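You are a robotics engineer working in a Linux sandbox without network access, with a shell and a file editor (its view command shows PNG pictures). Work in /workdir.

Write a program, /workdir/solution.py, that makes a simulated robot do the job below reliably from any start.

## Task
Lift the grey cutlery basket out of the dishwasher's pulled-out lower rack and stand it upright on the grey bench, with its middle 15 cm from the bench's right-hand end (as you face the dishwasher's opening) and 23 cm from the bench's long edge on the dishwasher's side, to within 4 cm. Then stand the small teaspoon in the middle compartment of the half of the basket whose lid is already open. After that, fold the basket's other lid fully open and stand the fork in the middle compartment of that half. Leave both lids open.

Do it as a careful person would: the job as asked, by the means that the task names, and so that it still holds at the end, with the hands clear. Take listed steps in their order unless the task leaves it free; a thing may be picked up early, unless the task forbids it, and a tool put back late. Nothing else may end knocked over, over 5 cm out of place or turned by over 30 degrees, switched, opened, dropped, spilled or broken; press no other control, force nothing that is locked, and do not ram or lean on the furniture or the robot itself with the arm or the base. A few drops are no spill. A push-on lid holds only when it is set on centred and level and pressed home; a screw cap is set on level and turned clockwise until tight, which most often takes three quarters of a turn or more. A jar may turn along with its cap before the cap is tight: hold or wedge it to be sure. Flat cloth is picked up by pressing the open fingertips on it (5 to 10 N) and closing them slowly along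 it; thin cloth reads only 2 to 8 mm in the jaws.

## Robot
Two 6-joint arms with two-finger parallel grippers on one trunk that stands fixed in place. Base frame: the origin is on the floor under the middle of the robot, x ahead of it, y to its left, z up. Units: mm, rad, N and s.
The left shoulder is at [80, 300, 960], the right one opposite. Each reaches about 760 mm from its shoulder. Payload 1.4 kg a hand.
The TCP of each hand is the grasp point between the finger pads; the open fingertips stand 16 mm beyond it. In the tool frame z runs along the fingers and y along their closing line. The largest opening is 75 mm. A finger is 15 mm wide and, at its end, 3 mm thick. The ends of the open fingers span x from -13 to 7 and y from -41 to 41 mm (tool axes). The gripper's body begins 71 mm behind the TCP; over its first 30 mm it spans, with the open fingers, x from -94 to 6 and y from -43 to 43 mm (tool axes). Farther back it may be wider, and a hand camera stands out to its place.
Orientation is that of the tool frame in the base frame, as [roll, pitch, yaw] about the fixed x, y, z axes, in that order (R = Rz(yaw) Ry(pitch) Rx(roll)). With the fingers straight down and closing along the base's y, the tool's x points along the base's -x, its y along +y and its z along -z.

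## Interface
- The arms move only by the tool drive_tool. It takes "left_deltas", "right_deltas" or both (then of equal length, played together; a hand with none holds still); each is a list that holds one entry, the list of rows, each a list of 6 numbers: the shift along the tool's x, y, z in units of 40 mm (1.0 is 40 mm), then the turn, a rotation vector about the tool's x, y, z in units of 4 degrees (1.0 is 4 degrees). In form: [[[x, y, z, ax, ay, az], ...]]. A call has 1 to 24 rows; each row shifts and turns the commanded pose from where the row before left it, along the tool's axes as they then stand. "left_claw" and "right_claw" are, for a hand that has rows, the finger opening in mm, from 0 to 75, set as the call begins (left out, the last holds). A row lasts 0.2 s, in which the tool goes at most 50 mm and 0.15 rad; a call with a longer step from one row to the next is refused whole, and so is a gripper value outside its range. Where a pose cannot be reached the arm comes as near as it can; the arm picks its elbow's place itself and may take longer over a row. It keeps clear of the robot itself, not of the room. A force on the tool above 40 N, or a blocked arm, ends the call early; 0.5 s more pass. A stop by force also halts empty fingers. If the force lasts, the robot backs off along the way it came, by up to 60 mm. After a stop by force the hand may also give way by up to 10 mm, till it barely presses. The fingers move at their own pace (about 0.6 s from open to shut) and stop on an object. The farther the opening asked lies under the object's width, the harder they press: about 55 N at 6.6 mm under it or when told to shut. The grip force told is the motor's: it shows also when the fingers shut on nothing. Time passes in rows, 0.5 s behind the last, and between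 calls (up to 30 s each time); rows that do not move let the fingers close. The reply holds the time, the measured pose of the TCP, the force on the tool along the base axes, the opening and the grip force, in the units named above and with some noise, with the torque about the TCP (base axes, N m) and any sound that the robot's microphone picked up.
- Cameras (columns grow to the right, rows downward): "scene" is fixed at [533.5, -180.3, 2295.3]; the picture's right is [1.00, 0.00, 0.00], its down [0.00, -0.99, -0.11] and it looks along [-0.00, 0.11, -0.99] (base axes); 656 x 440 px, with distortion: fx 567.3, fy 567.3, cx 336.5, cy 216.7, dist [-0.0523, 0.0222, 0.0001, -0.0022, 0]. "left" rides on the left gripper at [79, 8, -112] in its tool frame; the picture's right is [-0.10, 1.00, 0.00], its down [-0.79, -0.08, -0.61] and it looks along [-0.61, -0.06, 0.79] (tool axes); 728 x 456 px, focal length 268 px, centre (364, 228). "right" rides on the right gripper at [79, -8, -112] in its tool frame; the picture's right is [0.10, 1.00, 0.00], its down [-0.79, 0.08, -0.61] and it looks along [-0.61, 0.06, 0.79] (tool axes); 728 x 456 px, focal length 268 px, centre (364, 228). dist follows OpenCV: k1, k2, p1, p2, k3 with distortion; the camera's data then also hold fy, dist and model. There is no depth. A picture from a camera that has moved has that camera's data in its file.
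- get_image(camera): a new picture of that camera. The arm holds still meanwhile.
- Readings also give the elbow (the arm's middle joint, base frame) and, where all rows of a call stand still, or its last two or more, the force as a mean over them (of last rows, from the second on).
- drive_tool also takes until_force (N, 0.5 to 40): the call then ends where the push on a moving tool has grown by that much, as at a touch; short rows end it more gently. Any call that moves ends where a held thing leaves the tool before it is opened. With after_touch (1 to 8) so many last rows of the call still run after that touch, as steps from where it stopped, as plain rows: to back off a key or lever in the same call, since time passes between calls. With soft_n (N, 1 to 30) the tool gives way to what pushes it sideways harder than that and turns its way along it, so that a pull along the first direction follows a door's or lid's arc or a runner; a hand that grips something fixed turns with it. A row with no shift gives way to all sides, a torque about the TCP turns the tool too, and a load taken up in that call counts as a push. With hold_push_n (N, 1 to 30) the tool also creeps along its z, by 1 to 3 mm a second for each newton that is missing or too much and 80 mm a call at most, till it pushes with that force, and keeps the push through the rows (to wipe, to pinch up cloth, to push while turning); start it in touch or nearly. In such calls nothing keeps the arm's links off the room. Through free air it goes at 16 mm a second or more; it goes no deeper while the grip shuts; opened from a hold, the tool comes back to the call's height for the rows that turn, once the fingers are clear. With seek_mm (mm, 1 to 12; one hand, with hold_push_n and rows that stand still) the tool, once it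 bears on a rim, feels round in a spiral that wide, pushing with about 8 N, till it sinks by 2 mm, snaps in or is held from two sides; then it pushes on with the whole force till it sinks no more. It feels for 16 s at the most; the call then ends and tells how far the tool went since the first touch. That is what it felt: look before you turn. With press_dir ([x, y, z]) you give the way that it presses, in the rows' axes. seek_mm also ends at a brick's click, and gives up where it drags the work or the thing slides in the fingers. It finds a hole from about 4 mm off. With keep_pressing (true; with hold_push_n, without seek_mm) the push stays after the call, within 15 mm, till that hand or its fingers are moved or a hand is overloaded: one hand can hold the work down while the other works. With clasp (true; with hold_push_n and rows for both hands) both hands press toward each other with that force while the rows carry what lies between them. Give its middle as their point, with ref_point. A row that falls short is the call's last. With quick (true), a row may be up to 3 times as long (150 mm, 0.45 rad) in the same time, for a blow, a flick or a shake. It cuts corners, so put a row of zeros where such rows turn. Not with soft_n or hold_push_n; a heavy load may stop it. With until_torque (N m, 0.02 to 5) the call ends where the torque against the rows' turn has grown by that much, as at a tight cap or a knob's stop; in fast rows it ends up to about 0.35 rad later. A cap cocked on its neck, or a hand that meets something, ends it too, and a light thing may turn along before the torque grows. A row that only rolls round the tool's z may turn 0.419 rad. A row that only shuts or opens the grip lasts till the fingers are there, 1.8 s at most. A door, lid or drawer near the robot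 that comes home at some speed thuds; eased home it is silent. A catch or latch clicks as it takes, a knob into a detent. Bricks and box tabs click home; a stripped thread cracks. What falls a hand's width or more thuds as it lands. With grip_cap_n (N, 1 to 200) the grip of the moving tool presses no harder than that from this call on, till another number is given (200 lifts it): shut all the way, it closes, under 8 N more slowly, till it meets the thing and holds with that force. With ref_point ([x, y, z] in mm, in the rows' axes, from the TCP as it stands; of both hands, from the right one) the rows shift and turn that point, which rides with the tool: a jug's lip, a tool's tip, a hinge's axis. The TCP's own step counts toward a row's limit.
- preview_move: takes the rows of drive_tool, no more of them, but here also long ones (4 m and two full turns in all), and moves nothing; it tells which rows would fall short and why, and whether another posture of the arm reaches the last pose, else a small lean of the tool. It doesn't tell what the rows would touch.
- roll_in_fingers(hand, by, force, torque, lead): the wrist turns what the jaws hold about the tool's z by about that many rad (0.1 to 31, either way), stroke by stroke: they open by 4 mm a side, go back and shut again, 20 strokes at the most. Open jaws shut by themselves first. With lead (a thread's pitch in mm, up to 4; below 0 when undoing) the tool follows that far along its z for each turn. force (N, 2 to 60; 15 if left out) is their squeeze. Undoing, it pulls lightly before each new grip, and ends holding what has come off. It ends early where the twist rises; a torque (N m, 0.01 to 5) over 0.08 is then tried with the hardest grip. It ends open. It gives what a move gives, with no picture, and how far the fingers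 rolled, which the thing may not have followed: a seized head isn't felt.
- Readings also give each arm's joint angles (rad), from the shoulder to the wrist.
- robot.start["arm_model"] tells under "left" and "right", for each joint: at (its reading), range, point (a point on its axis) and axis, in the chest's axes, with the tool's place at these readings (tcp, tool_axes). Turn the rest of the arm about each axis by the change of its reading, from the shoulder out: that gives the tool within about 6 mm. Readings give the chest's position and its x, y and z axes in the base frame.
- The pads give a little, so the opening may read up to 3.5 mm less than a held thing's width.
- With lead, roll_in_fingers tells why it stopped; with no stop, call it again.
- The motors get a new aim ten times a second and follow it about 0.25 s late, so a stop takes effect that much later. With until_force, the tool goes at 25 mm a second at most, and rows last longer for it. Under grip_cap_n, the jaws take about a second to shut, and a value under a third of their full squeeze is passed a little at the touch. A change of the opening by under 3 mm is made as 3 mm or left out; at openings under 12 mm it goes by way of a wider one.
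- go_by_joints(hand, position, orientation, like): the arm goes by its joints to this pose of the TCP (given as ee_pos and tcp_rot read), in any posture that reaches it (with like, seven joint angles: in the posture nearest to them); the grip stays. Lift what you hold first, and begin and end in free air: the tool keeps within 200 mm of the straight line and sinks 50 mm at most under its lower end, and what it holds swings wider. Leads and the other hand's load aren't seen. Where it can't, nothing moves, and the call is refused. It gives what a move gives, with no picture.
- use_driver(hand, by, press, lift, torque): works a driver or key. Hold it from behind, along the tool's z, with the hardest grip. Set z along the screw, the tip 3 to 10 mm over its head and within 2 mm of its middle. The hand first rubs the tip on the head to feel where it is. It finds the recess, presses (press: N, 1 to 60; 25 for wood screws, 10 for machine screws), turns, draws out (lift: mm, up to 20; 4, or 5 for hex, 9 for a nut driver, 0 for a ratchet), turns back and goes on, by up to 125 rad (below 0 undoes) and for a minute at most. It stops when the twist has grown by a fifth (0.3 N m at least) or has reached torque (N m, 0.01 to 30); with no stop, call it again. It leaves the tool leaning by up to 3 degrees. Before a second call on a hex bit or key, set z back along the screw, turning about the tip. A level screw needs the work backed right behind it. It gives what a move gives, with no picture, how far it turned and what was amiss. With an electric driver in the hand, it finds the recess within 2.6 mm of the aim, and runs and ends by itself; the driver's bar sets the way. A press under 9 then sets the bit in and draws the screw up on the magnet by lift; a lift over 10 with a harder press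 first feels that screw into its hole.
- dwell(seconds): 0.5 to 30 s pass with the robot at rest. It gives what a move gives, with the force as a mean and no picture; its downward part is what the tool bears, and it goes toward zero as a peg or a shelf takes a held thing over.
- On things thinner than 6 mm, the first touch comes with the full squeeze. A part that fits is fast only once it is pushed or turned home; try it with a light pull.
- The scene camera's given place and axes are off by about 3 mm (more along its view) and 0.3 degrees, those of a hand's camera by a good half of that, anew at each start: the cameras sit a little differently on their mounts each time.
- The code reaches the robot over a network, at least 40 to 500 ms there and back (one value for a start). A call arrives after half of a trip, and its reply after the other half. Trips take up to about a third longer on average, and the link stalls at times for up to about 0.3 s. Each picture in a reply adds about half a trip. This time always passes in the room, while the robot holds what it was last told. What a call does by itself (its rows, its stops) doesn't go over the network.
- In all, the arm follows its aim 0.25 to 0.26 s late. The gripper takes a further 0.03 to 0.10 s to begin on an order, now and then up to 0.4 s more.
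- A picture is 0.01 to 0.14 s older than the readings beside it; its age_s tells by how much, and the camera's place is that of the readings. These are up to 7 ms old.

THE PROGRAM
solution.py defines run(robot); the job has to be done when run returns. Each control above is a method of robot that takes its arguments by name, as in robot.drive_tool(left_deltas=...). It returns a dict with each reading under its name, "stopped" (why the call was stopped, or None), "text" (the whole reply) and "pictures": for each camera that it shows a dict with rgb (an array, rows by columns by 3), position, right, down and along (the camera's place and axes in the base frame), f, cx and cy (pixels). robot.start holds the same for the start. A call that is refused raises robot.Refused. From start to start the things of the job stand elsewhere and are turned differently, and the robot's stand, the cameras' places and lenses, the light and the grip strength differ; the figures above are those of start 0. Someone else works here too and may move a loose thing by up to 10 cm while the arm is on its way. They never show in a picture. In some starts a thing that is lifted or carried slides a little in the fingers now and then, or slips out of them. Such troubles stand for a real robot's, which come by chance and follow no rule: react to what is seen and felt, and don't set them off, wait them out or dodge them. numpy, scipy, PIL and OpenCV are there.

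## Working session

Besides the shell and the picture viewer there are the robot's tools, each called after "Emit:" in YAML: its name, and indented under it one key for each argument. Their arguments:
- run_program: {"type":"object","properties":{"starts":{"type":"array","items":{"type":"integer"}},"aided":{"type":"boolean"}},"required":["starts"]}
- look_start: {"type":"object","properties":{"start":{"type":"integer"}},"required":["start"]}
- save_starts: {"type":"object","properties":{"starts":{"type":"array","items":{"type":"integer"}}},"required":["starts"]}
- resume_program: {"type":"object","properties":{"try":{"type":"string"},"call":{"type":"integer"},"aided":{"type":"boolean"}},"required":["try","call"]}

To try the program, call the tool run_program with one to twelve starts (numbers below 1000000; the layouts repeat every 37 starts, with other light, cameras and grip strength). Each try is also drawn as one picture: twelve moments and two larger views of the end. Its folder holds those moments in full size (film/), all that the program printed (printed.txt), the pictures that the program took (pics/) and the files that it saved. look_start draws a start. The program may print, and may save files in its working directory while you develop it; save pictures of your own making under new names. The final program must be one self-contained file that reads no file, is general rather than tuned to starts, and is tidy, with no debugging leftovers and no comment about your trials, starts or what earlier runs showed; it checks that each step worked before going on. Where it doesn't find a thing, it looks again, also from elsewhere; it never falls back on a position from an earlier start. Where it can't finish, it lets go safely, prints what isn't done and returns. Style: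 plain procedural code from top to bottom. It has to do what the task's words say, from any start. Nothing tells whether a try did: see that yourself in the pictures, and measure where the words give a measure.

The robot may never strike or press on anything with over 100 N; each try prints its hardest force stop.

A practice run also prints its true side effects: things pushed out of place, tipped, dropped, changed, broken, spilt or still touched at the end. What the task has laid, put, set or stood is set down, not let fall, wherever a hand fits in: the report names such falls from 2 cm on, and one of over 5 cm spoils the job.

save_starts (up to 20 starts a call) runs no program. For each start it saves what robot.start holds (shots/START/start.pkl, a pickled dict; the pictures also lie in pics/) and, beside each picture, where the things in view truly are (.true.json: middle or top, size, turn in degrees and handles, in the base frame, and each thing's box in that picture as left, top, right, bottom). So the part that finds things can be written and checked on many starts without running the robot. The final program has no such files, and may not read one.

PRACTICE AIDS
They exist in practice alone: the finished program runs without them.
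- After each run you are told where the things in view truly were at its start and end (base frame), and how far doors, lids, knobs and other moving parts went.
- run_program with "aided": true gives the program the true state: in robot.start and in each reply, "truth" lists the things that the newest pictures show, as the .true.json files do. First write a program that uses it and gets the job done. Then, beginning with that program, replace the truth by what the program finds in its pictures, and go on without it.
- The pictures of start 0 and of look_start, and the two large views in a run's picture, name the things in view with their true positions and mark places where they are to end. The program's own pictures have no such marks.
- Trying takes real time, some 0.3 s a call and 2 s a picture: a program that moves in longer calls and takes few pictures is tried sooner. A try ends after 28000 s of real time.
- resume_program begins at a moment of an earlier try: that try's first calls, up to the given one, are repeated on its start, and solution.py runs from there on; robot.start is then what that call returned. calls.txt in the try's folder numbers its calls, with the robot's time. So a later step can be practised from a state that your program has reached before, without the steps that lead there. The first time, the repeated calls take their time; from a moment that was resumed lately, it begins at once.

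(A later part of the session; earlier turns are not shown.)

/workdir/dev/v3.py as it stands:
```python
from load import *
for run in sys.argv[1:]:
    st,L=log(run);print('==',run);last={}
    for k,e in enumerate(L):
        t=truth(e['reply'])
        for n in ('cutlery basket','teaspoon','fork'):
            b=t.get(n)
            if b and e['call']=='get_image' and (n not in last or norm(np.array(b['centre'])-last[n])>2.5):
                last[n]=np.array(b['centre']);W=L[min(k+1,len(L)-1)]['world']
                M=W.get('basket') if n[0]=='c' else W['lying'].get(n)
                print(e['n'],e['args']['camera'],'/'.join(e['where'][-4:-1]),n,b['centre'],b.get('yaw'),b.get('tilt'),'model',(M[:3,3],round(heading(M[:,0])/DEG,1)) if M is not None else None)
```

Emit:
run_program:
  starts: [53,62,54,58]
  aided: true

```text
start 53: the program ran to its end; ended at 772 s after 426 calls; force stops 0; side effects: none; picture: runs/020_start53/film.png
truly, at the start (base frame, mm): cutlery basket middle [746.0, -286.0, 946.0], turned 165.0 degrees; loading bench top [1050.0, 35.0, 710.0], turned -180.0 degrees; teaspoon middle [463.0, 281.0, 717.0], turned 61.0 degrees; right basket lid middle [699.0, -274.0, 965.0], turned to -0.0 degrees (shut 0.0, open 86.0); fork middle [405.0, 75.0, 721.0], turned -169.0 degrees; basket middle right well top [709.0, -276.0, 840.0], turned 165.0 degrees; steel dishwasher lower rack middle [760.0, -342.0, 880.0], slid to 525.0 (shut 0.0, open 525.0); left basket lid middle [760.0, -290.0, 1001.0], turned to 86.0 degrees (shut 0.0, open 86.0); steel dishwasher door middle [767.0, -316.0, 764.0], turned to 90.0 degrees (shut 0.0, open 90.0)
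truly, at the end (base frame, mm): cutlery basket middle [386.0, -78.0, 819.0], turned -104.0 degrees; loading bench top [1050.0, 35.0, 710.0], turned -180.0 degrees; teaspoon middle [413.0, -47.0, 779.0], turned 105.0 degrees; basket middle left well top [396.0, -41.0, 713.0], turned -104.0 degrees; right basket lid middle [383.0, -93.0, 874.0], turned to 86.0 degrees (shut 0.0, open 86.0); fork middle [386.0, -106.0, 811.0], turned 76.0 degrees; basket middle right well top [377.0, -116.0, 713.0], turned -104.0 degrees; left basket lid middle [390.0, -64.0, 874.0], turned to 85.9 degrees (shut 0.0, open 86.0)
truly, parts that move: right basket lid turns from 0 (shut) to 86 (open) degrees: -0 at the start, -0 to 86 on the way, 86 at the end; steel dishwasher lower rack slides from 0 (shut) to 525 (open) mm: 525 at the start, 525 to 525 on the way, 525 at the end; left basket lid turns from 0 (shut) to 86 (open) degrees: 86 at the start, 83.8 to 86 on the way, 85.9 at the end; steel dishwasher door turns from 0 (shut) to 90 (open) degrees: 90 at the start, 90 to 90 on the way, 90 at the end; steel dishwasher tablet cover slides from 0 (shut) to 66 (open) mm: 66 at the start, 66 to 66 on the way, 66 at the end; steel dishwasher cover release key slides from 0 (shut) to 2 (open) mm: -0 at the start, -0 to -0 on the way, -0 at the end; front cup shelf turns from 0 (shut) to 95 (open) degrees: -0 at the start, -0 to -0 on the way, -0 at the end
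10r48/-56u 9r64/-56u 9r74/-72 [  30.    30.    30.    30.    -7.5   14.3   30.    -0.4   30.  -205.2    9.9]
fork seen [464.4 143.3 715.5] -14.102452806008955
Setback: the fork cannot be taken that way
   at call 336 t 610.1 ['stand_piece', 'pick_up']
basket off by [ 2.3 23.1  0.1]
fork options 13r64/-72 13r56/-72 13r56/-56 13r64/-56 12r74/-56 10r56/-72u 10r48/-72u 10r56/-56u 10r48/-56u 9r64/-56u 9r74/-72 [ -22.    17.3   11.9 -205.2 -205.2 -205.2  -17.  -205.2 -205.2 -205.2 -205.2]
fork seen [463.5 142.6 714.8] -14.039461569949246
fork tracked [461.  145.9 715.3] -15.423764718940578 0.2302127998829476
Setback: the right arm cannot follow the line
   at call 355 t 644.6 ['stand_piece', 'pick_up', 'sink_to_touch', 'glide']
find fork [457.6 145.1 710. ] {'fork': array([447.8, 133.2])}
basket off by [ 2.1 23.3  0.1]
fork options 13r64/-72 13r56/-72 13r56/-56 13r64/-56 12r74/-56 10r56/-72u 10r48/-72u 10r56/-56u 10r48/-56u 9r64/-56u 9r74/-72 [  30.    30.    30.    30.     1.6   20.6   30.     7.6   30.  -205.2   16.5]
fork seen [457.3 141.4 720.4] -14.80796229427155
fork tracked [460.4 146.7 720.3] -14.709459971967908 0.18072926759778607
388 touch r t 705.7 p [401.7 166.2 736.7] err [ 1.7  3.7 19.6] [-0.4 -2.1  0.3] F [-1.0, -1.1, 2.6] open 49.7
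sits [-61.7   4.3  16.2] [-62.5   0.   18.9] 9.9
in hand 0.43 [ 4.3 -0.6 -0.1] [ 0.6  0.1 -0.6]
basket seen [ 1.8  1.7 -8.7] [   70.7  -197.9 22285.4]
in hand 0.41 [-15.5   0.4   0.1] [ 0.3 -0.1 -1.4]
basket seen [ 0.6 -2.6  1.7] [   59.2  -180.3 22330.9]
standing 13.331939697265625 [ 57.4   1.1 157.1]
basket seen [-0.7 -1.1  1. ] [   62.8  -182.9 22430.2]
404 foot [ 47.2   0.3 134.6] r t 730.9 p [ 377.1 -137.1  987.3] err [0.2 0.2 0.9] [-0.2 -0.2 -0. ] F [0.2, 0.1, 0.7] open 9.8
405 foot [46.7  0.6 98.8] r t 732.5 p [ 377.2 -136.7  951.6] err [0.3 0.6 0.2] [-0.2 -0.3  0.1] F [2.5, -0.7, 2.6] open 9.8
406 foot [47.1  1.4 59.2] r t 734.3 p [ 377.6 -137.4  911.9] err [ 0.6 -0.1  0.5] [-0.3 -0.3  0.1] F [-0.7, -0.4, 2.1] open 9.8
407 foot [47.4  1.6 24.5] r t 735.8 p [ 377.7 -137.5  877.3] err [ 0.7 -0.2  0.9] [-0.3 -0.2 -0. ] F [0.1, -0.4, 1.6] open 9.8
413 touch [24.4  6.9 22.4] r t 741.3 p [ 383.1 -127.4  873.8] err [ 6.1  9.9 21.4] [ 3.8 -2.5  1.9] F [-1.1, 0.7, 7.6] open 9.9
basket off by [ 2.2 23.4  0.1]
basket seen [  2.7   6.7 -11.7] [   85.4   -87.6 22390.5]
lids [82.8 88.8]
basket off by [ 2.  23.3  0.1]
basket seen [-6.9 -5.9 -3.4] [   76.2    32.3 22527.8]
lids [82.8 90.2]
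basket off by [ 2.1 23.3  0. ]
Done.

start 62: the program ran to its end; ended at 451 s after 260 calls; force stops 0; side effects: none; picture: runs/020_start62/film.png
truly, at the start (base frame, mm): cutlery basket middle [696.0, -236.0, 946.0], turned 165.0 degrees; loading bench top [1000.0, 85.0, 710.0], turned -180.0 degrees; teaspoon middle [520.0, 236.0, 717.0], turned 125.0 degrees; right basket lid middle [649.0, -224.0, 965.0], turned to -0.0 degrees (shut 0.0, open 86.0); fork middle [272.0, 141.0, 721.0], turned 10.0 degrees; basket middle right well top [659.0, -226.0, 840.0], turned 165.0 degrees; steel dishwasher lower rack middle [710.0, -292.0, 880.0], slid to 525.0 (shut 0.0, open 525.0); left basket lid middle [710.0, -240.0, 1001.0], turned to 86.0 degrees (shut 0.0, open 86.0); steel dishwasher door middle [717.0, -266.0, 764.0], turned to 90.0 degrees (shut 0.0, open 90.0)
truly, at the end (base frame, mm): cutlery basket middle [332.0, -33.0, 819.0], turned -106.0 degrees; loading bench top [1000.0, 85.0, 710.0], turned -180.0 degrees; teaspoon middle [354.0, -13.0, 781.0], turned 151.0 degrees; basket middle left well top [343.0, 5.0, 713.0], turned -106.0 degrees; right basket lid middle [328.0, -47.0, 874.0], turned to 86.0 degrees (shut 0.0, open 86.0); fork middle [323.0, -54.0, 811.0], turned 77.0 degrees; basket middle right well top [322.0, -70.0, 713.0], turned -106.0 degrees; left basket lid middle [336.0, -19.0, 874.0], turned to 86.0 degrees (shut 0.0, open 86.0)
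truly, parts that move: right basket lid turns from 0 (shut) to 86 (open) degrees: -0 at the start, -0 to 86 on the way, 86 at the end; steel dishwasher lower rack slides from 0 (shut) to 525 (open) mm: 525 at the start, 525 to 525 on the way, 525 at the end; left basket lid turns from 0 (shut) to 86 (open) degrees: 86 at the start, 83.9 to 86 on the way, 86 at the end; steel dishwasher door turns from 0 (shut) to 90 (open) degrees: 90 at the start, 90 to 90 on the way, 90 at the end; steel dishwasher tablet cover slides from 0 (shut) to 66 (open) mm: 66 at the start, 66 to 66 on the way, 66 at the end; steel dishwasher cover release key slides from 0 (shut) to 2 (open) mm: -0 at the start, -0 to -0 on the way, -0 at the end
54 swept r t 270.2 p [318.1 -71.9 912.8] err [-0.   1.9 -0.4] [-0.1  0.1 -0.1] F [-2.3, -2.1, 0.4] open 0.0
basket off by [-2.6 22.2  0.1]
basket seen [ 0.9  3.  -4.2] [   68.3  -113.  22387.1]
lids [86.5 86.5]
find fork [274.6 201.3 710. ] {'fork': array([277.5, 206. ])}
basket off by [-2.2 22.1  0.1]
fork options 13r56/-72 13r56/-56 13r64/-56 13r64/-72 11r74/-56 10r48/-72u 10r48/-56u 10r56/-72u [-54.9 -54.9 -60.3 -60.3 -45.4 -41.1 -41.1 -42.3]
relay fork 20.035320281982422 left [436.4 207.7 710. ] 0.09999999999999377 [-0.3  0.  -1. ] 0.0
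fork seen [276.4 202.9 710.1] 13.753366370035629
fork tracked [275.4 208.5 708.4] 14.448171877998721 0.3988622502841784
180 touch l t 330.6 p [250.3 203.2 726.4] err [-2.4  0.5  5.9] [-0.1  0.4 -0.2] F [-2.6, -0.2, 5.4] open 49.6
sits [-25.1   0.8  17.6] [-23.5   0.   18.1] 7.8
in hand 0.52 [3.  3.4 0.4] [ 0.5 -0.1  1.6]
basket off by [-2.1 22.1  0.1]
fork options 13r56/-72 13r56/-56 13r64/-72 13r64/-56 11r74/-56 10r56/-72u 10r48/-72u 10r48/-56u [  20.8   24.7   -0.5 -205.2 -205.2 -205.2    3.  -205.2]
fork seen [444.4 198.2 719.8] -0.16591464804989042
fork tracked [441.2 200.7 721.2] -0.4091722039379178 0.2649547185917246
224 touch r t 388.4 p [381.6 206.1 736.7] err [ 2.8  5.  18.7] [ 0.8 -1.7 -0.5] F [-1.6, -3.5, 5.5] open 50.2
sits [-57.6   7.6  15.6] [-62.5   0.   18.9] 9.9
in hand 0.61 [1.8 0.9 0. ] [-0.2 -0.1 -0.3]
basket seen [ 9.7 -1.4 -6. ] [   77.8  -103.7 22375.7]
in hand 0.49 [-4.   1.  -0.5] [-0.1  0.1  0.9]
basket seen [-3.1  1.6  0.4] [   59.9  -119.3 22426.2]
standing 13.036796569824219 [ 58.6   1.5 166. ]
basket seen [-1.3 -1.7  2.2] [   59.7  -105.  22479.6]
238 foot [ 47.4   1.3 133.8] r t 412.6 p [322.4 -94.2 997.9] err [ 0.9 -0.4  0.2] [-0.2 -0.1 -0.1] F [0.8, 0.3, 1.0] open 9.9
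240 foot [46.6 -0.6 98.2] r t 414.7 p [321.5 -93.3 962.3] err [-0.   0.5 -0.4] [-0.1  0.2 -0.2] F [1.4, -0.3, 1.7] open 9.9
241 foot [45.5  0.5 59.4] r t 416.3 p [322.7 -92.6 923.5] err [1.2 1.2 0.8] [-0.1  0.2 -0.2] F [1.1, -1.3, 2.1] open 9.9
242 foot [47.7 -0.6 24.1] r t 417.7 p [321.4 -94.1 888.3] err [-0.1 -0.4  0.5] [-0.2  0.4 -0.3] F [1.1, 0.9, 1.6] open 9.9
247 touch [38.5  2.3 11.6] r t 421.6 p [323.2 -90.  875.4] err [1.7 3.8 7.6] [ 1.2 -0.9  0.4] F [-1.4, -2.0, 6.0] open 9.9
basket off by [-2.5 22.2  0.1]
basket seen [ 7.3 -1.  -2.9] [   67.1   -65.2 22432.2]
lids [83.5 86.5]
basket off by [-2.3 22.   0.1]
basket seen [-0.3  2.7 -5. ] [   60.2    59.  22622.7]
lids [83.5 85.8]
basket off by [-2.6 22.   0.1]
Done.

start 54: the program ran to its end; ended at 1009 s after 606 calls; force stops 0; side effects: none; picture: runs/020_start54/film.png
truly, at the start (base frame, mm): cutlery basket middle [696.0, -236.0, 946.0], turned 165.0 degrees; loading bench top [1000.0, 85.0, 710.0], turned -180.0 degrees; teaspoon middle [413.0, 182.0, 717.0], turned -103.0 degrees; basket middle left well top [734.0, -246.0, 840.0], turned 165.0 degrees; right basket lid middle [649.0, -224.0, 965.0], turned to -0.0 degrees (shut 0.0, open 86.0); fork middle [229.0, 208.0, 721.0], turned -56.0 degrees; basket middle right well top [659.0, -226.0, 840.0], turned 165.0 degrees; steel dishwasher lower rack middle [710.0, -292.0, 880.0], slid to 525.0 (shut 0.0, open 525.0); left basket lid middle [710.0, -240.0, 1001.0], turned to 86.0 degrees (shut 0.0, open 86.0); steel dishwasher door middle [717.0, -266.0, 764.0], turned to 90.0 degrees (shut 0.0, open 90.0)
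truly, at the end (base frame, mm): cutlery basket middle [332.0, -41.0, 819.0], turned -104.0 degrees; loading bench top [1000.0, 85.0, 710.0], turned -180.0 degrees; teaspoon middle [355.0, -8.0, 778.0], turned 119.0 degrees; right basket lid middle [328.0, -55.0, 874.0], turned to 86.0 degrees (shut 0.0, open 86.0); fork middle [323.0, -74.0, 810.0], turned -82.0 degrees; basket middle right well top [322.0, -78.0, 713.0], turned -104.0 degrees; left basket lid middle [335.0, -27.0, 874.0], turned to 86.0 degrees (shut 0.0, open 86.0)
truly, parts that move: right basket lid turns from 0 (shut) to 86 (open) degrees: -0 at the start, -0 to 86 on the way, 86 at the end; steel dishwasher lower rack slides from 0 (shut) to 525 (open) mm: 525 at the start, 525 to 525 on the way, 525 at the end; left basket lid turns from 0 (shut) to 86 (open) degrees: 86 at the start, 83.3 to 86 on the way, 86 at the end; steel dishwasher door turns from 0 (shut) to 90 (open) degrees: 90 at the start, 90 to 90 on the way, 90 at the end; steel dishwasher tablet cover slides from 0 (shut) to 66 (open) mm: 66 at the start, 66 to 66 on the way, 66 at the end; steel dishwasher cover release key slides from 0 (shut) to 2 (open) mm: -0 at the start, -0 to -0 on the way, -0 at the end
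 by [-3.2 16.9  0.1]
fork options 13r56/-72 13r56/-56 13r74/-56 13r64/-72 13r64/-56 10r56/-72u 10r48/-72u 10r56/-56u 10r48/-56u [-11.8  -0.4  12.8   0.1  11.6 -11.5 -16.2  -0.   -4.7]
fork seen [295.5 268.7 703. ] 119.58345632338533
fork tracked [292.7 265.1 702.3] 118.97456738351612 0.3769604037748509
521 touch r t 860.3 p [322.7 218.2 728.7] err [2.1 3.4 6.4] [ 0.8 -0.5  0.2] F [-6.4, -7.5, 1.2] open 50.0
Setback: the right hand does not hold the fork: it is 0.0 mm open
   at call 522 t 861.7 ['stand_piece', 'pick_up', 'take_hold', 'check_grip']
find fork [305.7 253.7 710. ] {'fork': array([306.8, 256.1])}
basket off by [-3.2 16.6  0.1]
fork options 13r56/-72 13r56/-56 13r74/-56 13r64/-72 13r64/-56 10r56/-72u 10r48/-72u 10r56/-56u 10r48/-56u [ 3.1  7.8 10.8 18.4 15.7 18.6 13.9 30.  25.4]
fork seen [293.8 266.8 708. ] 119.28982643877495
fork tracked [295.3 263.6 708.8] 119.05066801065274 0.30894248542916086
558 touch r t 922.5 p [329.7 209.2 720.1] err [ 1.6  4.5 13.8] [ 0.6 -0.4 -0. ] F [-2.8, -5.8, 4.1] open 50.0
sits [-61.3  -5.5  11.3] [-67.4   0.   15.5] 9.7
in hand 0.0 [0. 0. 0.] [ 0. -0. -0.]
basket seen [-8.9 -8.5 -1.1] [   67.7   -51.7 22461.6]
in hand 0.0 [0. 0. 0.] [-0.  0.  0.]
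basket seen [3.7 8.4 0.5] [   77.8   -61.7 22443.8]
standing 8.17913818359375 [ 54.9  -7.2 171.7]
575 foot [ 54.4   5.1 132.8] r t 954.7 p [ 306.4  -91.3 1006.9] err [ 0.2 -0.7  0.6] [ 0.  -0.1  0. ] F [-1.6, 0.9, 2.4] open 9.7
576 foot [54.3  4.4 96.9] r t 956.2 p [305.8 -91.1 971. ] err [-0.4 -0.5 -0.3] [0.  0.  0.2] F [2.6, -1.8, 1.3] open 9.7
577 foot [54.3  6.4 57. ] r t 957.6 p [307.  -91.4 931. ] err [ 0.8 -0.8 -0.2] [ 0.  -0.2  0.2] F [-0.5, -0.3, 0.9] open 9.7
578 foot [54.3  7.  21.3] r t 959.0 p [306.9 -91.6 895.3] err [ 0.7 -1.  -0.9] [ 0.1 -0.4  0.1] F [-1.2, -1.0, 2.4] open 9.7
584 touch [48.   7.   3.7] r t 964.1 p [307.5 -89.7 877.7] err [1.3 0.9 5.4] [ 1.5 -0.7  0.6] F [0.2, -1.5, 4.5] open 9.7
basket off by [-3.3 16.8  0.1]
basket seen [-3.8  3.4 10.6] [   77.1  -127.2 22351.5]
lids [91.8 82.8]
basket off by [-2.9 16.7  0.1]
basket seen None [   28.3  -141.6 22332.1]
Setback: the left hand does not see the basket where it was
   at call 596 t 986.1 ['check_the_end', 'open_lid', 'measure_basket', 'confirm_basket']
basket off by [-3.  16.6  0.1]
basket seen [-2.5  2.4  5.7] [   63.5  -108.8 22394.9]
lids [91.8 82.8]
basket off by [-3.3 16.5  0.1]
basket seen [11.  -0.5 -0.4] [   45.5    34.5 22378.5]
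lids [91.8 91.8]
basket off by [-3.3 16.5  0.1]
Done.

start 58: the program ran to its end; ended at 455 s after 275 calls; force stops 0; side effects: none; picture: runs/020_start58/film.png
truly, at the start (base frame, mm): cutlery basket middle [696.0, -236.0, 946.0], turned 165.0 degrees; loading bench top [1000.0, 85.0, 710.0], turned -180.0 degrees; teaspoon middle [476.0, 231.0, 717.0], turned -117.0 degrees; right basket lid middle [649.0, -224.0, 965.0], turned to -0.0 degrees (shut 0.0, open 86.0); fork middle [309.0, 191.0, 721.0], turned 81.0 degrees; basket middle right well top [659.0, -226.0, 840.0], turned 165.0 degrees; steel dishwasher lower rack middle [710.0, -292.0, 880.0], slid to 525.0 (shut 0.0, open 525.0); left basket lid middle [710.0, -240.0, 1001.0], turned to 86.0 degrees (shut 0.0, open 86.0); steel dishwasher door middle [717.0, -266.0, 764.0], turned to 90.0 degrees (shut 0.0, open 90.0)
truly, at the end (base frame, mm): cutlery basket middle [333.0, -41.0, 819.0], turned -104.0 degrees; loading bench top [1000.0, 85.0, 710.0], turned -180.0 degrees; teaspoon middle [356.0, -8.0, 779.0], turned 114.0 degrees; basket middle left well top [342.0, -3.0, 713.0], turned -104.0 degrees; right basket lid middle [329.0, -55.0, 874.0], turned to 86.0 degrees (shut 0.0, open 86.0); fork middle [326.0, -69.0, 810.0], turned -103.0 degrees; basket middle right well top [324.0, -79.0, 713.0], turned -104.0 degrees; left basket lid middle [336.0, -27.0, 874.0], turned to 86.0 degrees (shut 0.0, open 86.0)
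truly, parts that move: right basket lid turns from 0 (shut) to 86 (open) degrees: -0 at the start, -0 to 86 on the way, 86 at the end; steel dishwasher lower rack slides from 0 (shut) to 525 (open) mm: 525 at the start, 525 to 525 on the way, 525 at the end; left basket lid turns from 0 (shut) to 86 (open) degrees: 86 at the start, 82 to 86 on the way, 86 at the end; steel dishwasher door turns from 0 (shut) to 90 (open) degrees: 90 at the start, 90 to 90 on the way, 90 at the end; steel dishwasher tablet cover slides from 0 (shut) to 66 (open) mm: 66 at the start, 66 to 66 on the way, 66 at the end; steel dishwasher cover release key slides from 0 (shut) to 2 (open) mm: -0 at the start, -0 to -0 on the way, -0 at the end
8529378646
fork tracked [310.4 193.  712.5] 81.14081944959725 0.013196744575442494
Setback: the fork is not where it was
   at call 172 t 287.5 ['stand_piece', 'pick_up']
find fork [362.7 244.  710. ] {'fork': array([372.1, 248.1])}
basket off by [ 4.4 10.6 -0. ]
fork options 13r56/-72 13r56/-56 13r74/-56 13r64/-72 13r64/-56 10r56/-72u 10r48/-72u 10r56/-56u 10r48/-56u [-134.7 -137.7 -134.8 -132.3 -135.2  -38.2  -31.1  -38.2  -31.1]
relay fork 23.68478012084961 left [432.9 179.9 710. ] -5.000000000000009 [-0.1  0.  -1. ] 0.0
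fork seen [375.7 252.9 718.9] 79.04129337204814
fork tracked [371.2 250.7 719.7] 78.99217988011274 0.24255440007644669
194 touch l t 335.1 p [360.2 195.6 731.5] err [-0.2  0.6  8.5] [-0.   0.1  0.2] F [-4.0, 1.0, 10.6] open 50.0
sits [-57.   -0.6  11.7] [-56.7   0.   17.2] 9.5
in hand 0.0 [0. 0. 0.] [-0.  0. -0.]
basket off by [ 3.9 10.8  0. ]
fork options 13r56/-72 13r56/-56 13r74/-56 13r64/-72 13r64/-56 10r56/-72u 10r48/-72u 10r56/-56u 10r48/-56u [  13.4   23.7 -205.2   14.9   24.2   -9.2   13.6 -205.2   23.8]
fork seen [405.5 185.1 704.6] -5.003252040334918
fork tracked [405.1 180.4 705.5] -4.983403139684448 0.3459829891459063
234 touch r t 389.5 p [345.  190.2 719. ] err [ 2.1  4.4 12.6] [ 1.3 -0.6 -0.2] F [-1.7, -7.7, 3.7] open 50.0
sits [-60.5   6.2  13.3] [-62.5   0.   18.9] 9.5
in hand 0.57 [-1.4 -0.8 -0.6] [-0.5  0.2 -0.3]
basket seen [-3.3 -1.   8.6] [   65.   -177.7 21851.6]
in hand 0.39 [-11.6   1.2  -0.2] [-0.3 -0.   2. ]
basket seen [-0.8 12.6  3.2] [   64.9  -102.5 22457.6]
standing 13.33197021484375 [ 58.6   3.2 166.8]
basket seen [-1.  -0.1 -0.8] [   65.9  -103.5 22460.6]
250 foot [ 46.3  -1.4 134.3] r t 414.9 p [ 316.7  -91.5 1013.2] err [-0.4 -0.4  0.6] [ 0.2  0.1 -0. ] F [-0.2, 0.5, 2.6] open 9.5
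251 foot [46.5 -0.9 99.2] r t 416.5 p [316.7 -91.7 978.1] err [-0.4 -0.6  0.5] [ 0.2  0.  -0. ] F [-0.8, 0.5, 1.8] open 9.5
252 foot [46.5  0.1 58.9] r t 417.9 p [317.5 -91.8 937.8] err [ 0.4 -0.7  0.2] [ 0.2  0.  -0. ] F [-0.6, -0.5, 1.7] open 9.5
253 foot [46.5  0.1 24.5] r t 419.3 p [317.2 -91.7 903.4] err [ 0.1 -0.6  0.8] [ 0.2  0.  -0. ] F [-0.8, 0.1, 2.2] open 9.5
262 touch [39.   3.4 -4.2] r t 426.2 p [319.6 -88.5 874.4] err [2.5 2.6 7.8] [ 1.4 -0.9  0.8] F [-0.8, -0.1, 4.7] open 9.5
basket off by [ 4.  10.9  0. ]
basket seen [-6.1 15.3  3.6] [   68.2   -75.9 22379.5]
lids [88.  84.2]
basket off by [ 4.5 10.8 -0. ]
basket seen [7.5 7.5 5. ] [   60.     90.6 22620.8]
lids [88. 88.]
basket off by [ 4.3 10.8 -0. ]
Done.
```

```bash
cd /workdir; grep -v "foot \|basket off\|held miss" runs/020_start54/printed.txt | cut -c1-210
```

```text
find teaspoon [410.6 179.6 710. ] {'teaspoon': array([417.8, 175.5])}
find fork [228.2 206.7 710. ] {'fork': array([234.2, 209. ])}
stand [328.4 -37.5 710. ] -104.9 worth 20.041188382095555 20.041188382095555 5
room for teaspoon 36.0 36.0
room for fork 30.841720581054688 9.5
early relay fork 30.841720581054688 left [303.9 194.4 710. ] 90.1 [-0.6  0.  -0.8] 0.0
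fork seen [229.8 203.9 707.5] -56.06732935815282
fork tracked [234.7 209.7 708.7] -56.12588002014804 0.5803923286698662
29 touch l t 57.4 p [224.7 224.7 733.2] err [ 0.3 -0.3  7.7] [ 0.3  0.3 -0.2] F [-0.1, -0.9, 6.5] open 50.0
sits [-18.7   1.2  24.5] [-18.5   0.   18.9] 14.7
in hand 0.53 [ 0.  -1.8 -0.3] [-0.3 -0.1  0.2]
carry right [-56.8  -5.    0. ] 1.0 6.0 [328.4 -37.5 710. ] -104.9 22.6103052896078
basket seen [ 1.2 -1.6  2.4] [   56.9   -57.4 22424.2]
55 lifted r t 101.9 p [ 693.3 -235.4 1220.3] err [  4.    0.2 -32.5] [-0.7  5.   0.2] F [-6.8, 0.2, -5.3] open 13.4
74 touch r t 127.2 p [325.7 -16.7 927.8] err [1.2 1.4 4.1] [ 0.3 -1.7 -0.1] F [-1.5, -0.8, 3.9] open 13.4
75 righted r t 129.0 p [322.7 -36.7 925. ] err [4.1 3.4 8.7] [ 1.1 -2.1  0.2] F [1.6, 2.0, 3.2] open 13.4
77 let go r t 131.4 p [322.6 -36.  925.3] err [-0.1  0.7  0.3] [0.1 0.  0.1] F [-3.3, -1.0, 1.3] open 36.3
basket seen [ 3.8 -1.   0.2] [   52.4    22.5 22562.7]
lids [ 1.8 90.2]
teaspoon options 11l56/-48 11l64/-48 [30. 30.]
teaspoon seen [421.7 178.  713.2] -102.6150669281921
teaspoon tracked [417.8 177.5 712. ] -102.01594727045067 0.39282950049971993
103 touch l t 179.6 p [429.6 230.2 731.7] err [ 0.5 -0.5  6.8] [-0.4  0.2  0.4] F [-4.6, -0.8, 4.5] open 49.6
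sits [-53.5   0.9  19.8] [-54.5   0.   18.9] 8.0
in hand 0.62 [-0.5 -0.  -0.2] [ 0.   0.1 -0.1]
basket seen [9.6 0.6 1.1] [   46.5    28.8 22565.7]
in hand 0.36 [ 0.1 -0.1  0.3] [-0.5 -0.   0.4]
basket seen None [   29.3    46.2 22669.7]
Setback: the left hand does not see the basket where it was
   at call 113 t 195.0 ['stand_piece', 'put_in_basket', 'poise_piece', 'confirm_basket']
find teaspoon [412.9 179.3 710. ] {'fork': array([302.7, 205.1]), 'teaspoon': array([421.2, 176.6])}
teaspoon options 11l56/-48 11l64/-48 [30. 30.]
teaspoon seen [422.4 175.9 713.3] -100.71361841085299
teaspoon tracked [419.3 176.  713.1] -101.02406124720542 0.38135199392261676
153 touch l t 263.4 p [429.7 228.9 731.7] err [ 0.  -0.6  5.7] [-0.7  0.2  0.1] F [-4.3, -1.8, 4.5] open 50.0
sits [-53.5   0.   18.6] [-54.5   0.   18.9] 8.0
in hand 0.62 [ 0.   1.  -0.1] [-0.2 -0.1  0.9]
basket seen [ 6.6  0.  -3.4] [   69.6    17.7 22682. ]
in hand 0.27 [ 0.2 -0.2 -0.3] [ 0.   0.2 -0.7]
basket seen None [   30.5    47.2 22640.4]
Setback: the left hand does not see the basket where it was
   at call 163 t 278.6 ['stand_piece', 'put_in_basket', 'poise_piece', 'confirm_basket']
find teaspoon [417.9 177.9 710. ] {'fork': array([302.7, 205.3]), 'teaspoon': array([426.6, 175.6])}
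teaspoon options 11l56/-48 11l64/-48 [30. 30.]
teaspoon seen [427.6 175.4 711.1] -98.86821337467259
teaspoon tracked [424.6 174.9 712. ] -99.63437100934533 0.3779487931524716
203 touch l t 346.5 p [434.8 229.  731.6] err [1.1 0.4 6.8] [ 0.1 -0.2  0.2] F [-4.5, 0.2, 5.4] open 50.0
sits [-54.8   2.4  19.7] [-54.5   0.   18.9] 8.0
in hand 0.69 [ 0.7 -0.1 -0.1] [-0.1 -0.  -0.2]
basket seen [13.2 -0.3  1.3] [   71.6     2.9 22584.1]
in hand 0.35 [-3.  -1.  -0.1] [-0.5  0.1 -0.4]
basket seen None [   30.5    58.  22629. ]
Setback: the left hand does not see the basket where it was
   at call 216 t 364.5 ['stand_piece', 'put_in_basket', 'poise_piece', 'confirm_basket']
find teaspoon [420.4 172.9 710. ] {'teaspoon': array([429. , 170.4])}
teaspoon options 11l56/-48 10l64/-48 [30. 30.]
teaspoon seen [430.3 169.5 710.5] -98.11446721530808
teaspoon tracked [427.1 168.1 709.7] -98.11423257404353 0.3909622757352873
257 touch l t 434.6 p [435.6 221.2 731.8] err [ 0.8 -0.8  5.3] [-0.2  0.3  0.3] F [-3.0, 0.2, 4.3] open 49.6
sits [-53.6   1.9  22.4] [-54.5   0.   18.9] 7.8
in hand 0.71 [-0.4 -0.9 -0.4] [-0.   0.1 -1.2]
basket seen [ 9.4 -4.1  0.2] [   35.9    61.3 22683. ]
in hand 0.34 [-0.2  1.   0.3] [ 0.3 -0.  -0.6]
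basket seen [ 0.4  2.9 -1.1] [   35.3    42.1 22589.7]
standing 11.229415893554688 [-47.2   4.  132.7]
basket seen None [   28.4    65.  22578. ]
284 touch [-50.4   1.4   2.1] l t 468.0 p [357.2   1.7 835.6] err [ 1.4 -2.8  6.7] [-0.8 -0.2 -0.1] F [0.3, -0.3, 3.5] open 7.8
basket seen [-5.  -5.1  0.4] [   86.9   -65.  22425. ]
lids [ 0.2 82.8]
lid plan 29.587783530023263 right [-52.7   3.5 -21.4]
303 swept r t 502.3 p [314.1 -75.9 917.3] err [-2.  -1.8 -0.1] [-0.3  0.2  0.4] F [-2.4, -2.4, 2.6] open 0.0
basket seen [-4.3 -4.4 -1.7] [   58.9   -91.  22445.1]
lids [88.  82.8]
fork options 13r56/-72 13r56/-56 13r74/-56 13r64/-72 13r64/-56 10r56/-72u 10r48/-72u 10r56/-56u 10r48/-56u [-132.1 -135.7 -134.2 -130.4 -133.8  -55.4  -54.6  -56.1  -56.5]
relay fork 12.68010900471202 left [303.8 254.4 710. ] 120.09999999999998 [-0.7  0.  -0.7] 0.0
fork seen [301.5 199.  708.3] 82.1971063765549
fork tracked [299.3 202.1 708.9] 82.76140752108364 0.4239679732345217
323 touch l t 545.5 p [293.7 159.5 728.5] err [-0.2  0.1  7. ] [-0.7  0.3  0. ] F [-2.7, 4.0, 13.9] open 49.4
sits [-42.7  -2.8  19.4] [-43.1   0.   14.6] 8.8
in hand 0.46 [ 7.4  1.4 -0.1] [0.2 0.3 0.2]
fork options 13r56/-72 13r56/-56 13r74/-56 13r64/-72 13r64/-56 10r56/-72u 10r48/-72u 10r56/-56u 10r48/-56u [-11.9  -0.4  12.7   0.1  11.5 -11.5 -16.2  -0.1  -4.8]
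fork seen [302.9 257.  709.2] 118.86306105230155
fork tracked [297.7 257.9 707.5] 118.54087613613574 0.26070812937804144
364 touch r t 597.9 p [327.5 211.3 733.4] err [2.3 4.  9.8] [ 0.8 -0.7  0.3] F [-1.9, -3.8, 1.7] open 50.0
Setback: the right hand does not hold the fork: it is 0.0 mm open
   at call 365 t 599.5 ['stand_piece', 'pick_up', 'take_hold', 'check_grip']
find fork [ 314.9 -137.7  710. ] {}
find fork [313.  251.8 710. ] {'fork': array([314.3, 246.4])}
fork options 13r56/-72 13r56/-56 13r74/-56 13r64/-72 13r64/-56 10r56/-72u 10r48/-72u 10r56/-56u 10r48/-56u [-17.8  -6.3  12.   -5.6   6.  -15.1 -12.2  -6.  -10.8]
relay fork 12.967299667240024 left [303.8 254.4 710. ] 120.09999999999998 [-0.3  0.  -1. ] 0.0
fork seen [315.6 245.9 708.3] 119.91512246565816
fork tracked [316.6 247.4 708. ] 120.38800498703945 0.503896368413783
389 touch l t 657.1 p [341.1 205.4 729.3] err [-0.1  0.   6.7] [0.1 0.  0.3] F [-2.1, 1.3, 9.9] open 49.8
sits [-49.9  -1.4  21.3] [-48.7   0.   16.5] 9.2
Setback: the left arm was stopped: stopped in row 6 (left hand): the held thing left the tool; the commanded pose is now the measured one
   at call 391 t 660.7 ['stand_piece', 'pick_up', 'glide', 'drive']
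find fork [315.6 240.6 710. ] {'fork': array([318.8, 248.1])}
fork options 13r56/-72 13r56/-56 13r74/-56 13r64/-72 13r64/-56 10r56/-72u 10r48/-72u 10r56/-56u 10r48/-56u [-14.7  -3.3   4.9  -2.8   8.7  -9.5  -7.2  -3.   -7.3]
relay fork 12.967299667240024 left [303.8 254.4 710. ] 120.09999999999998 [ 0.  0. -1.] 0.0
fork seen [316.1 244.2 708.2] 120.6581100380555
fork tracked [315.6 248.2 709.4] 120.59831670766201 0.37062735551660375
412 touch l t 703.3 p [325.8 229.1 728.9] err [-1.  -0.2  5.5] [ 0.2  0.1 -0.4] F [-2.1, 1.3, 7.4] open 49.8
sits [-22.3  -0.8  19.1] [-22.   0.  16.] 8.0
in hand 0.61 [ 3.7  1.1 -0.2] [-0.2  0.1 -0. ]
fork options 13r56/-72 13r56/-56 13r74/-56 13r64/-72 13r64/-56 10r56/-72u 10r48/-72u 10r56/-56u 10r48/-56u [-11.6  -0.2  13.    0.3  11.7 -11.3 -16.    0.2  -4.5]
fork seen [292.3 262.6 704.9] 119.34853537102602
fork tracked [287.  260.  704.1] 119.15764502403329 0.37750281722143664
452 touch r t 753.9 p [320.2 212.4 720.9] err [ 3.8  5.  16.1] [ 0.9 -0.6 -0.1] F [-4.9, -5.9, 3.1] open 50.0
sits [-56.1  -8.6  17. ] [-60.3   0.   18.8] 9.2
in hand 0.53 [-5.6  1.6 -0.4] [0.1 0.  1.1]
Setback: the right arm was stopped: stopped in row 7 (right hand): the held thing left the tool; the commanded pose is now the measured one
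   at call 457 t 761.3 ['stand_piece', 'put_in_basket', 'poise_piece', 'measure_basket', 'look_from', 'travel', 'drive']
find fork [425.4 180.1 710. ] {'fork': array([428.8, 178.1])}
fork options 13r56/-72 13r56/-56 13r74/-56 13r64/-72 13r64/-56 10r56/-72u 10r48/-72u 10r56/-56u 10r48/-56u [-205.2 -205.2 -205.2 -205.2 -205.2 -205.2 -205.2 -205.2 -205.2]
relay fork 12.78152009832459 left [303.8 254.4 710. ] 120.09999999999998 [-0.7  0.  -0.7] 0.0
fork seen [425.3 178.4 708.9] 126.60535933300551
fork tracked [428.9 176.4 711.4] 126.85446919269356 0.38360433582401826
484 touch l t 811.6 p [437.3 166.8 730.7] err [ 1.2 -0.   6.7] [-0.1 -0.   0.3] F [-3.2, 0.8, 7.8] open 49.8
sits [-15.4  -4.7  19. ] [-12.1   0.   14.6] 7.6
in hand 0.37 [ 3.2  0.5 -1.3] [-0.4  0.1  0.6]
fork options 13r56/-72 13r56/-56 13r74/-56 13r64/-72 13r64/-56 10r56/-72u 10r48/-72u 10r56/-56u 10r48/-56u [-11.8  -0.4  12.8   0.1  11.6 -11.5 -16.2  -0.   -4.7]
fork seen [295.5 268.7 703. ] 119.58345632338533
fork tracked [292.7 265.1 702.3] 118.97456738351612 0.3769604037748509
521 touch r t 860.3 p [322.7 218.2 728.7] err [2.1 3.4 6.4] [ 0.8 -0.5  0.2] F [-6.4, -7.5, 1.2] open 50.0
Setback: the right hand does not hold the fork: it is 0.0 mm open
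   at call 522 t 861.7 ['stand_piece', 'pick_up', 'take_hold', 'check_grip']
find fork [305.7 253.7 710. ] {'fork': array([306.8, 256.1])}
fork options 13r56/-72 13r56/-56 13r74/-56 13r64/-72 13r64/-56 10r56/-72u 10r48/-72u 10r56/-56u 10r48/-56u [ 3.1  7.8 10.8 18.4 15.7 18.6 13.9 30.  25.4]
fork seen [293.8 266.8 708. ] 119.28982643877495
fork tracked [295.3 263.6 708.8] 119.05066801065274 0.30894248542916086
558 touch r t 922.5 p [329.7 209.2 720.1] err [ 1.6  4.5 13.8] [ 0.6 -0.4 -0. ] F [-2.8, -5.8, 4.1] open 50.0
sits [-61.3  -5.5  11.3] [-67.4   0.   15.5] 9.7
in hand 0.0 [0. 0. 0.] [ 0. -0. -0.]
basket seen [-8.9 -8.5 -1.1] [   67.7   -51.7 22461.6]
in hand 0.0 [0. 0. 0.] [-0.  0.  0.]
basket seen [3.7 8.4 0.5] [   77.8   -61.7 22443.8]
standing 8.17913818359375 [ 54.9  -7.2 171.7]
584 touch [48.   7.   3.7] r t 964.1 p [307.5 -89.7 877.7] err [1.3 0.9 5.4] [ 1.5 -0.7  0.6] F [0.2, -1.5, 4.5] open 9.7
basket seen [-3.8  3.4 10.6] [   77.1  -127.2 22351.5]
lids [91.8 82.8]
basket seen None [   28.3  -141.6 22332.1]
Setback: the left hand does not see the basket where it was
   at call 596 t 986.1 ['check_the_end', 'open_lid', 'measure_basket', 'confirm_basket']
basket seen [-2.5  2.4  5.7] [   63.5  -108.8 22394.9]
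lids [91.8 82.8]
basket seen [11.  -0.5 -0.4] [   45.5    34.5 22378.5]
lids [91.8 91.8]
Done.
```

```bash
cd /workdir; export OMP_NUM_THREADS=1 OPENBLAS_NUM_THREADS=1; python3 dev/v3.py 20:54 | cut -c1-190
```

```text
== 20:54
3 scene get_bearings/survey/look_from_above cutlery basket [696.0, -236.0, 946.0] 165.0 0 model (array([ 695., -235.,  837.]), np.float64(165.3))
3 scene get_bearings/survey/look_from_above teaspoon [413.0, 182.0, 717.0] -103.0 0 model None
3 scene get_bearings/survey/look_from_above fork [229.0, 208.0, 721.0] -56.0 0 model None
33 left make_room/pick_up/sight_held_piece fork [231.0, 203.0, 799.0] -56.0 3 model None
49 right take_basket/measure_basket/look_from fork [297.0, 206.0, 721.0] 82.0 0 model (array([303.9, 194.4, 710. ]), np.float64(90.1))
59 scene place_basket/set_basket_down/sight_held_basket cutlery basket [336.0, -32.0, 1020.0] -103.0 10 model (array([ 696.3, -236.8,  839.4]), np.float64(165.2))
62 scene place_basket/set_basket_down/sight_held_basket cutlery basket [327.0, -30.0, 947.0] -105.0 10 model (array([ 696.3, -236.8,  839.4]), np.float64(165.2))
82 scene find_basket/<genexpr>/look_from_above cutlery basket [332.0, -41.0, 819.0] -104.0 0 model (array([331.4, -39.6, 710.1]), np.float64(-104.1))
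107 left stand_piece/pick_up/sight_held_piece teaspoon [413.0, 183.0, 790.0] -104.0 1 model None
110 left poise_piece/measure_basket/look_from teaspoon [339.0, 62.0, 937.0] 91.0 71 model None
112 left put_in_basket/poise_piece/sight_held_piece teaspoon [351.0, 27.0, 941.0] 121.0 88 model None
136 scene stand_piece/find_piece/look_from_above teaspoon [415.0, 181.0, 717.0] -102.0 0 model None
157 left stand_piece/pick_up/sight_held_piece teaspoon [416.0, 183.0, 789.0] -101.0 1 model None
160 left poise_piece/measure_basket/look_from teaspoon [340.0, 126.0, 918.0] -173.0 91 model None
162 left put_in_basket/poise_piece/sight_held_piece teaspoon [348.0, 24.0, 943.0] 116.0 89 model None
186 scene stand_piece/find_piece/look_from_above teaspoon [420.0, 179.0, 717.0] -100.0 5 model None
209 left stand_piece/pick_up/sight_held_piece teaspoon [419.0, 180.0, 789.0] -100.0 5 model None
212 left poise_piece/measure_basket/look_from teaspoon [314.0, 44.0, 964.0] 81.0 62 model None
215 left put_in_basket/poise_piece/sight_held_piece teaspoon [354.0, 17.0, 945.0] -107.0 96 model None
240 scene stand_piece/find_piece/look_from_above teaspoon [422.0, 174.0, 717.0] -99.0 5 model None
261 left stand_piece/pick_up/sight_held_piece teaspoon [421.0, 175.0, 792.0] -100.0 6 model None
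264 left poise_piece/measure_basket/look_from teaspoon [352.0, 74.0, 932.0] 87.0 76 model None
266 left put_in_basket/poise_piece/sight_held_piece teaspoon [349.0, 28.0, 949.0] 69.0 86 model None
271 left stand_piece/put_in_basket/poise_piece teaspoon [349.0, 1.0, 923.0] 101.0 82 model None
289 scene find_basket/<genexpr>/look_from_above teaspoon [355.0, -8.0, 778.0] 119.0 74 model None
327 left stand_piece/pick_up/sight_held_piece fork [298.0, 206.0, 799.0] 84.0 2 model None
341 scene find_basket/<genexpr>/look_from_above fork [312.0, 251.0, 721.0] 120.0 0 model (array([303.8, 254.4, 710. ]), np.float64(120.1))
416 left stand_piece/pick_up/sight_held_piece fork [311.0, 248.0, 797.0] 120.0 1 model None
431 scene find_basket/<genexpr>/look_from_above fork [301.0, 254.0, 721.0] 120.0 0 model (array([303.8, 254.4, 710. ]), np.float64(120.1))
456 right stand_piece/pick_up/sight_held_piece fork [302.0, 247.0, 781.0] 120.0 2 model None
462 scene stand_piece/find_piece/look_from_above fork [423.0, 183.0, 721.0] 127.0 0 model None
488 left stand_piece/pick_up/sight_held_piece fork [421.0, 184.0, 795.0] 127.0 1 model None
503 scene find_basket/<genexpr>/look_from_above fork [305.0, 260.0, 721.0] 120.0 0 model (array([303.8, 254.4, 710. ]), np.float64(120.1))
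565 right stand_piece/pick_up/sight_held_piece fork [306.0, 256.0, 786.0] 121.0 2 model None
569 right poise_piece/measure_basket/look_from fork [263.0, -213.0, 882.0] 98.0 102 model None
571 right put_in_basket/poise_piece/sight_held_piece fork [312.0, -124.0, 969.0] 89.0 101 model None
589 scene find_basket/<genexpr>/look_from_above fork [323.0, -74.0, 810.0] -82.0 86 model None
```

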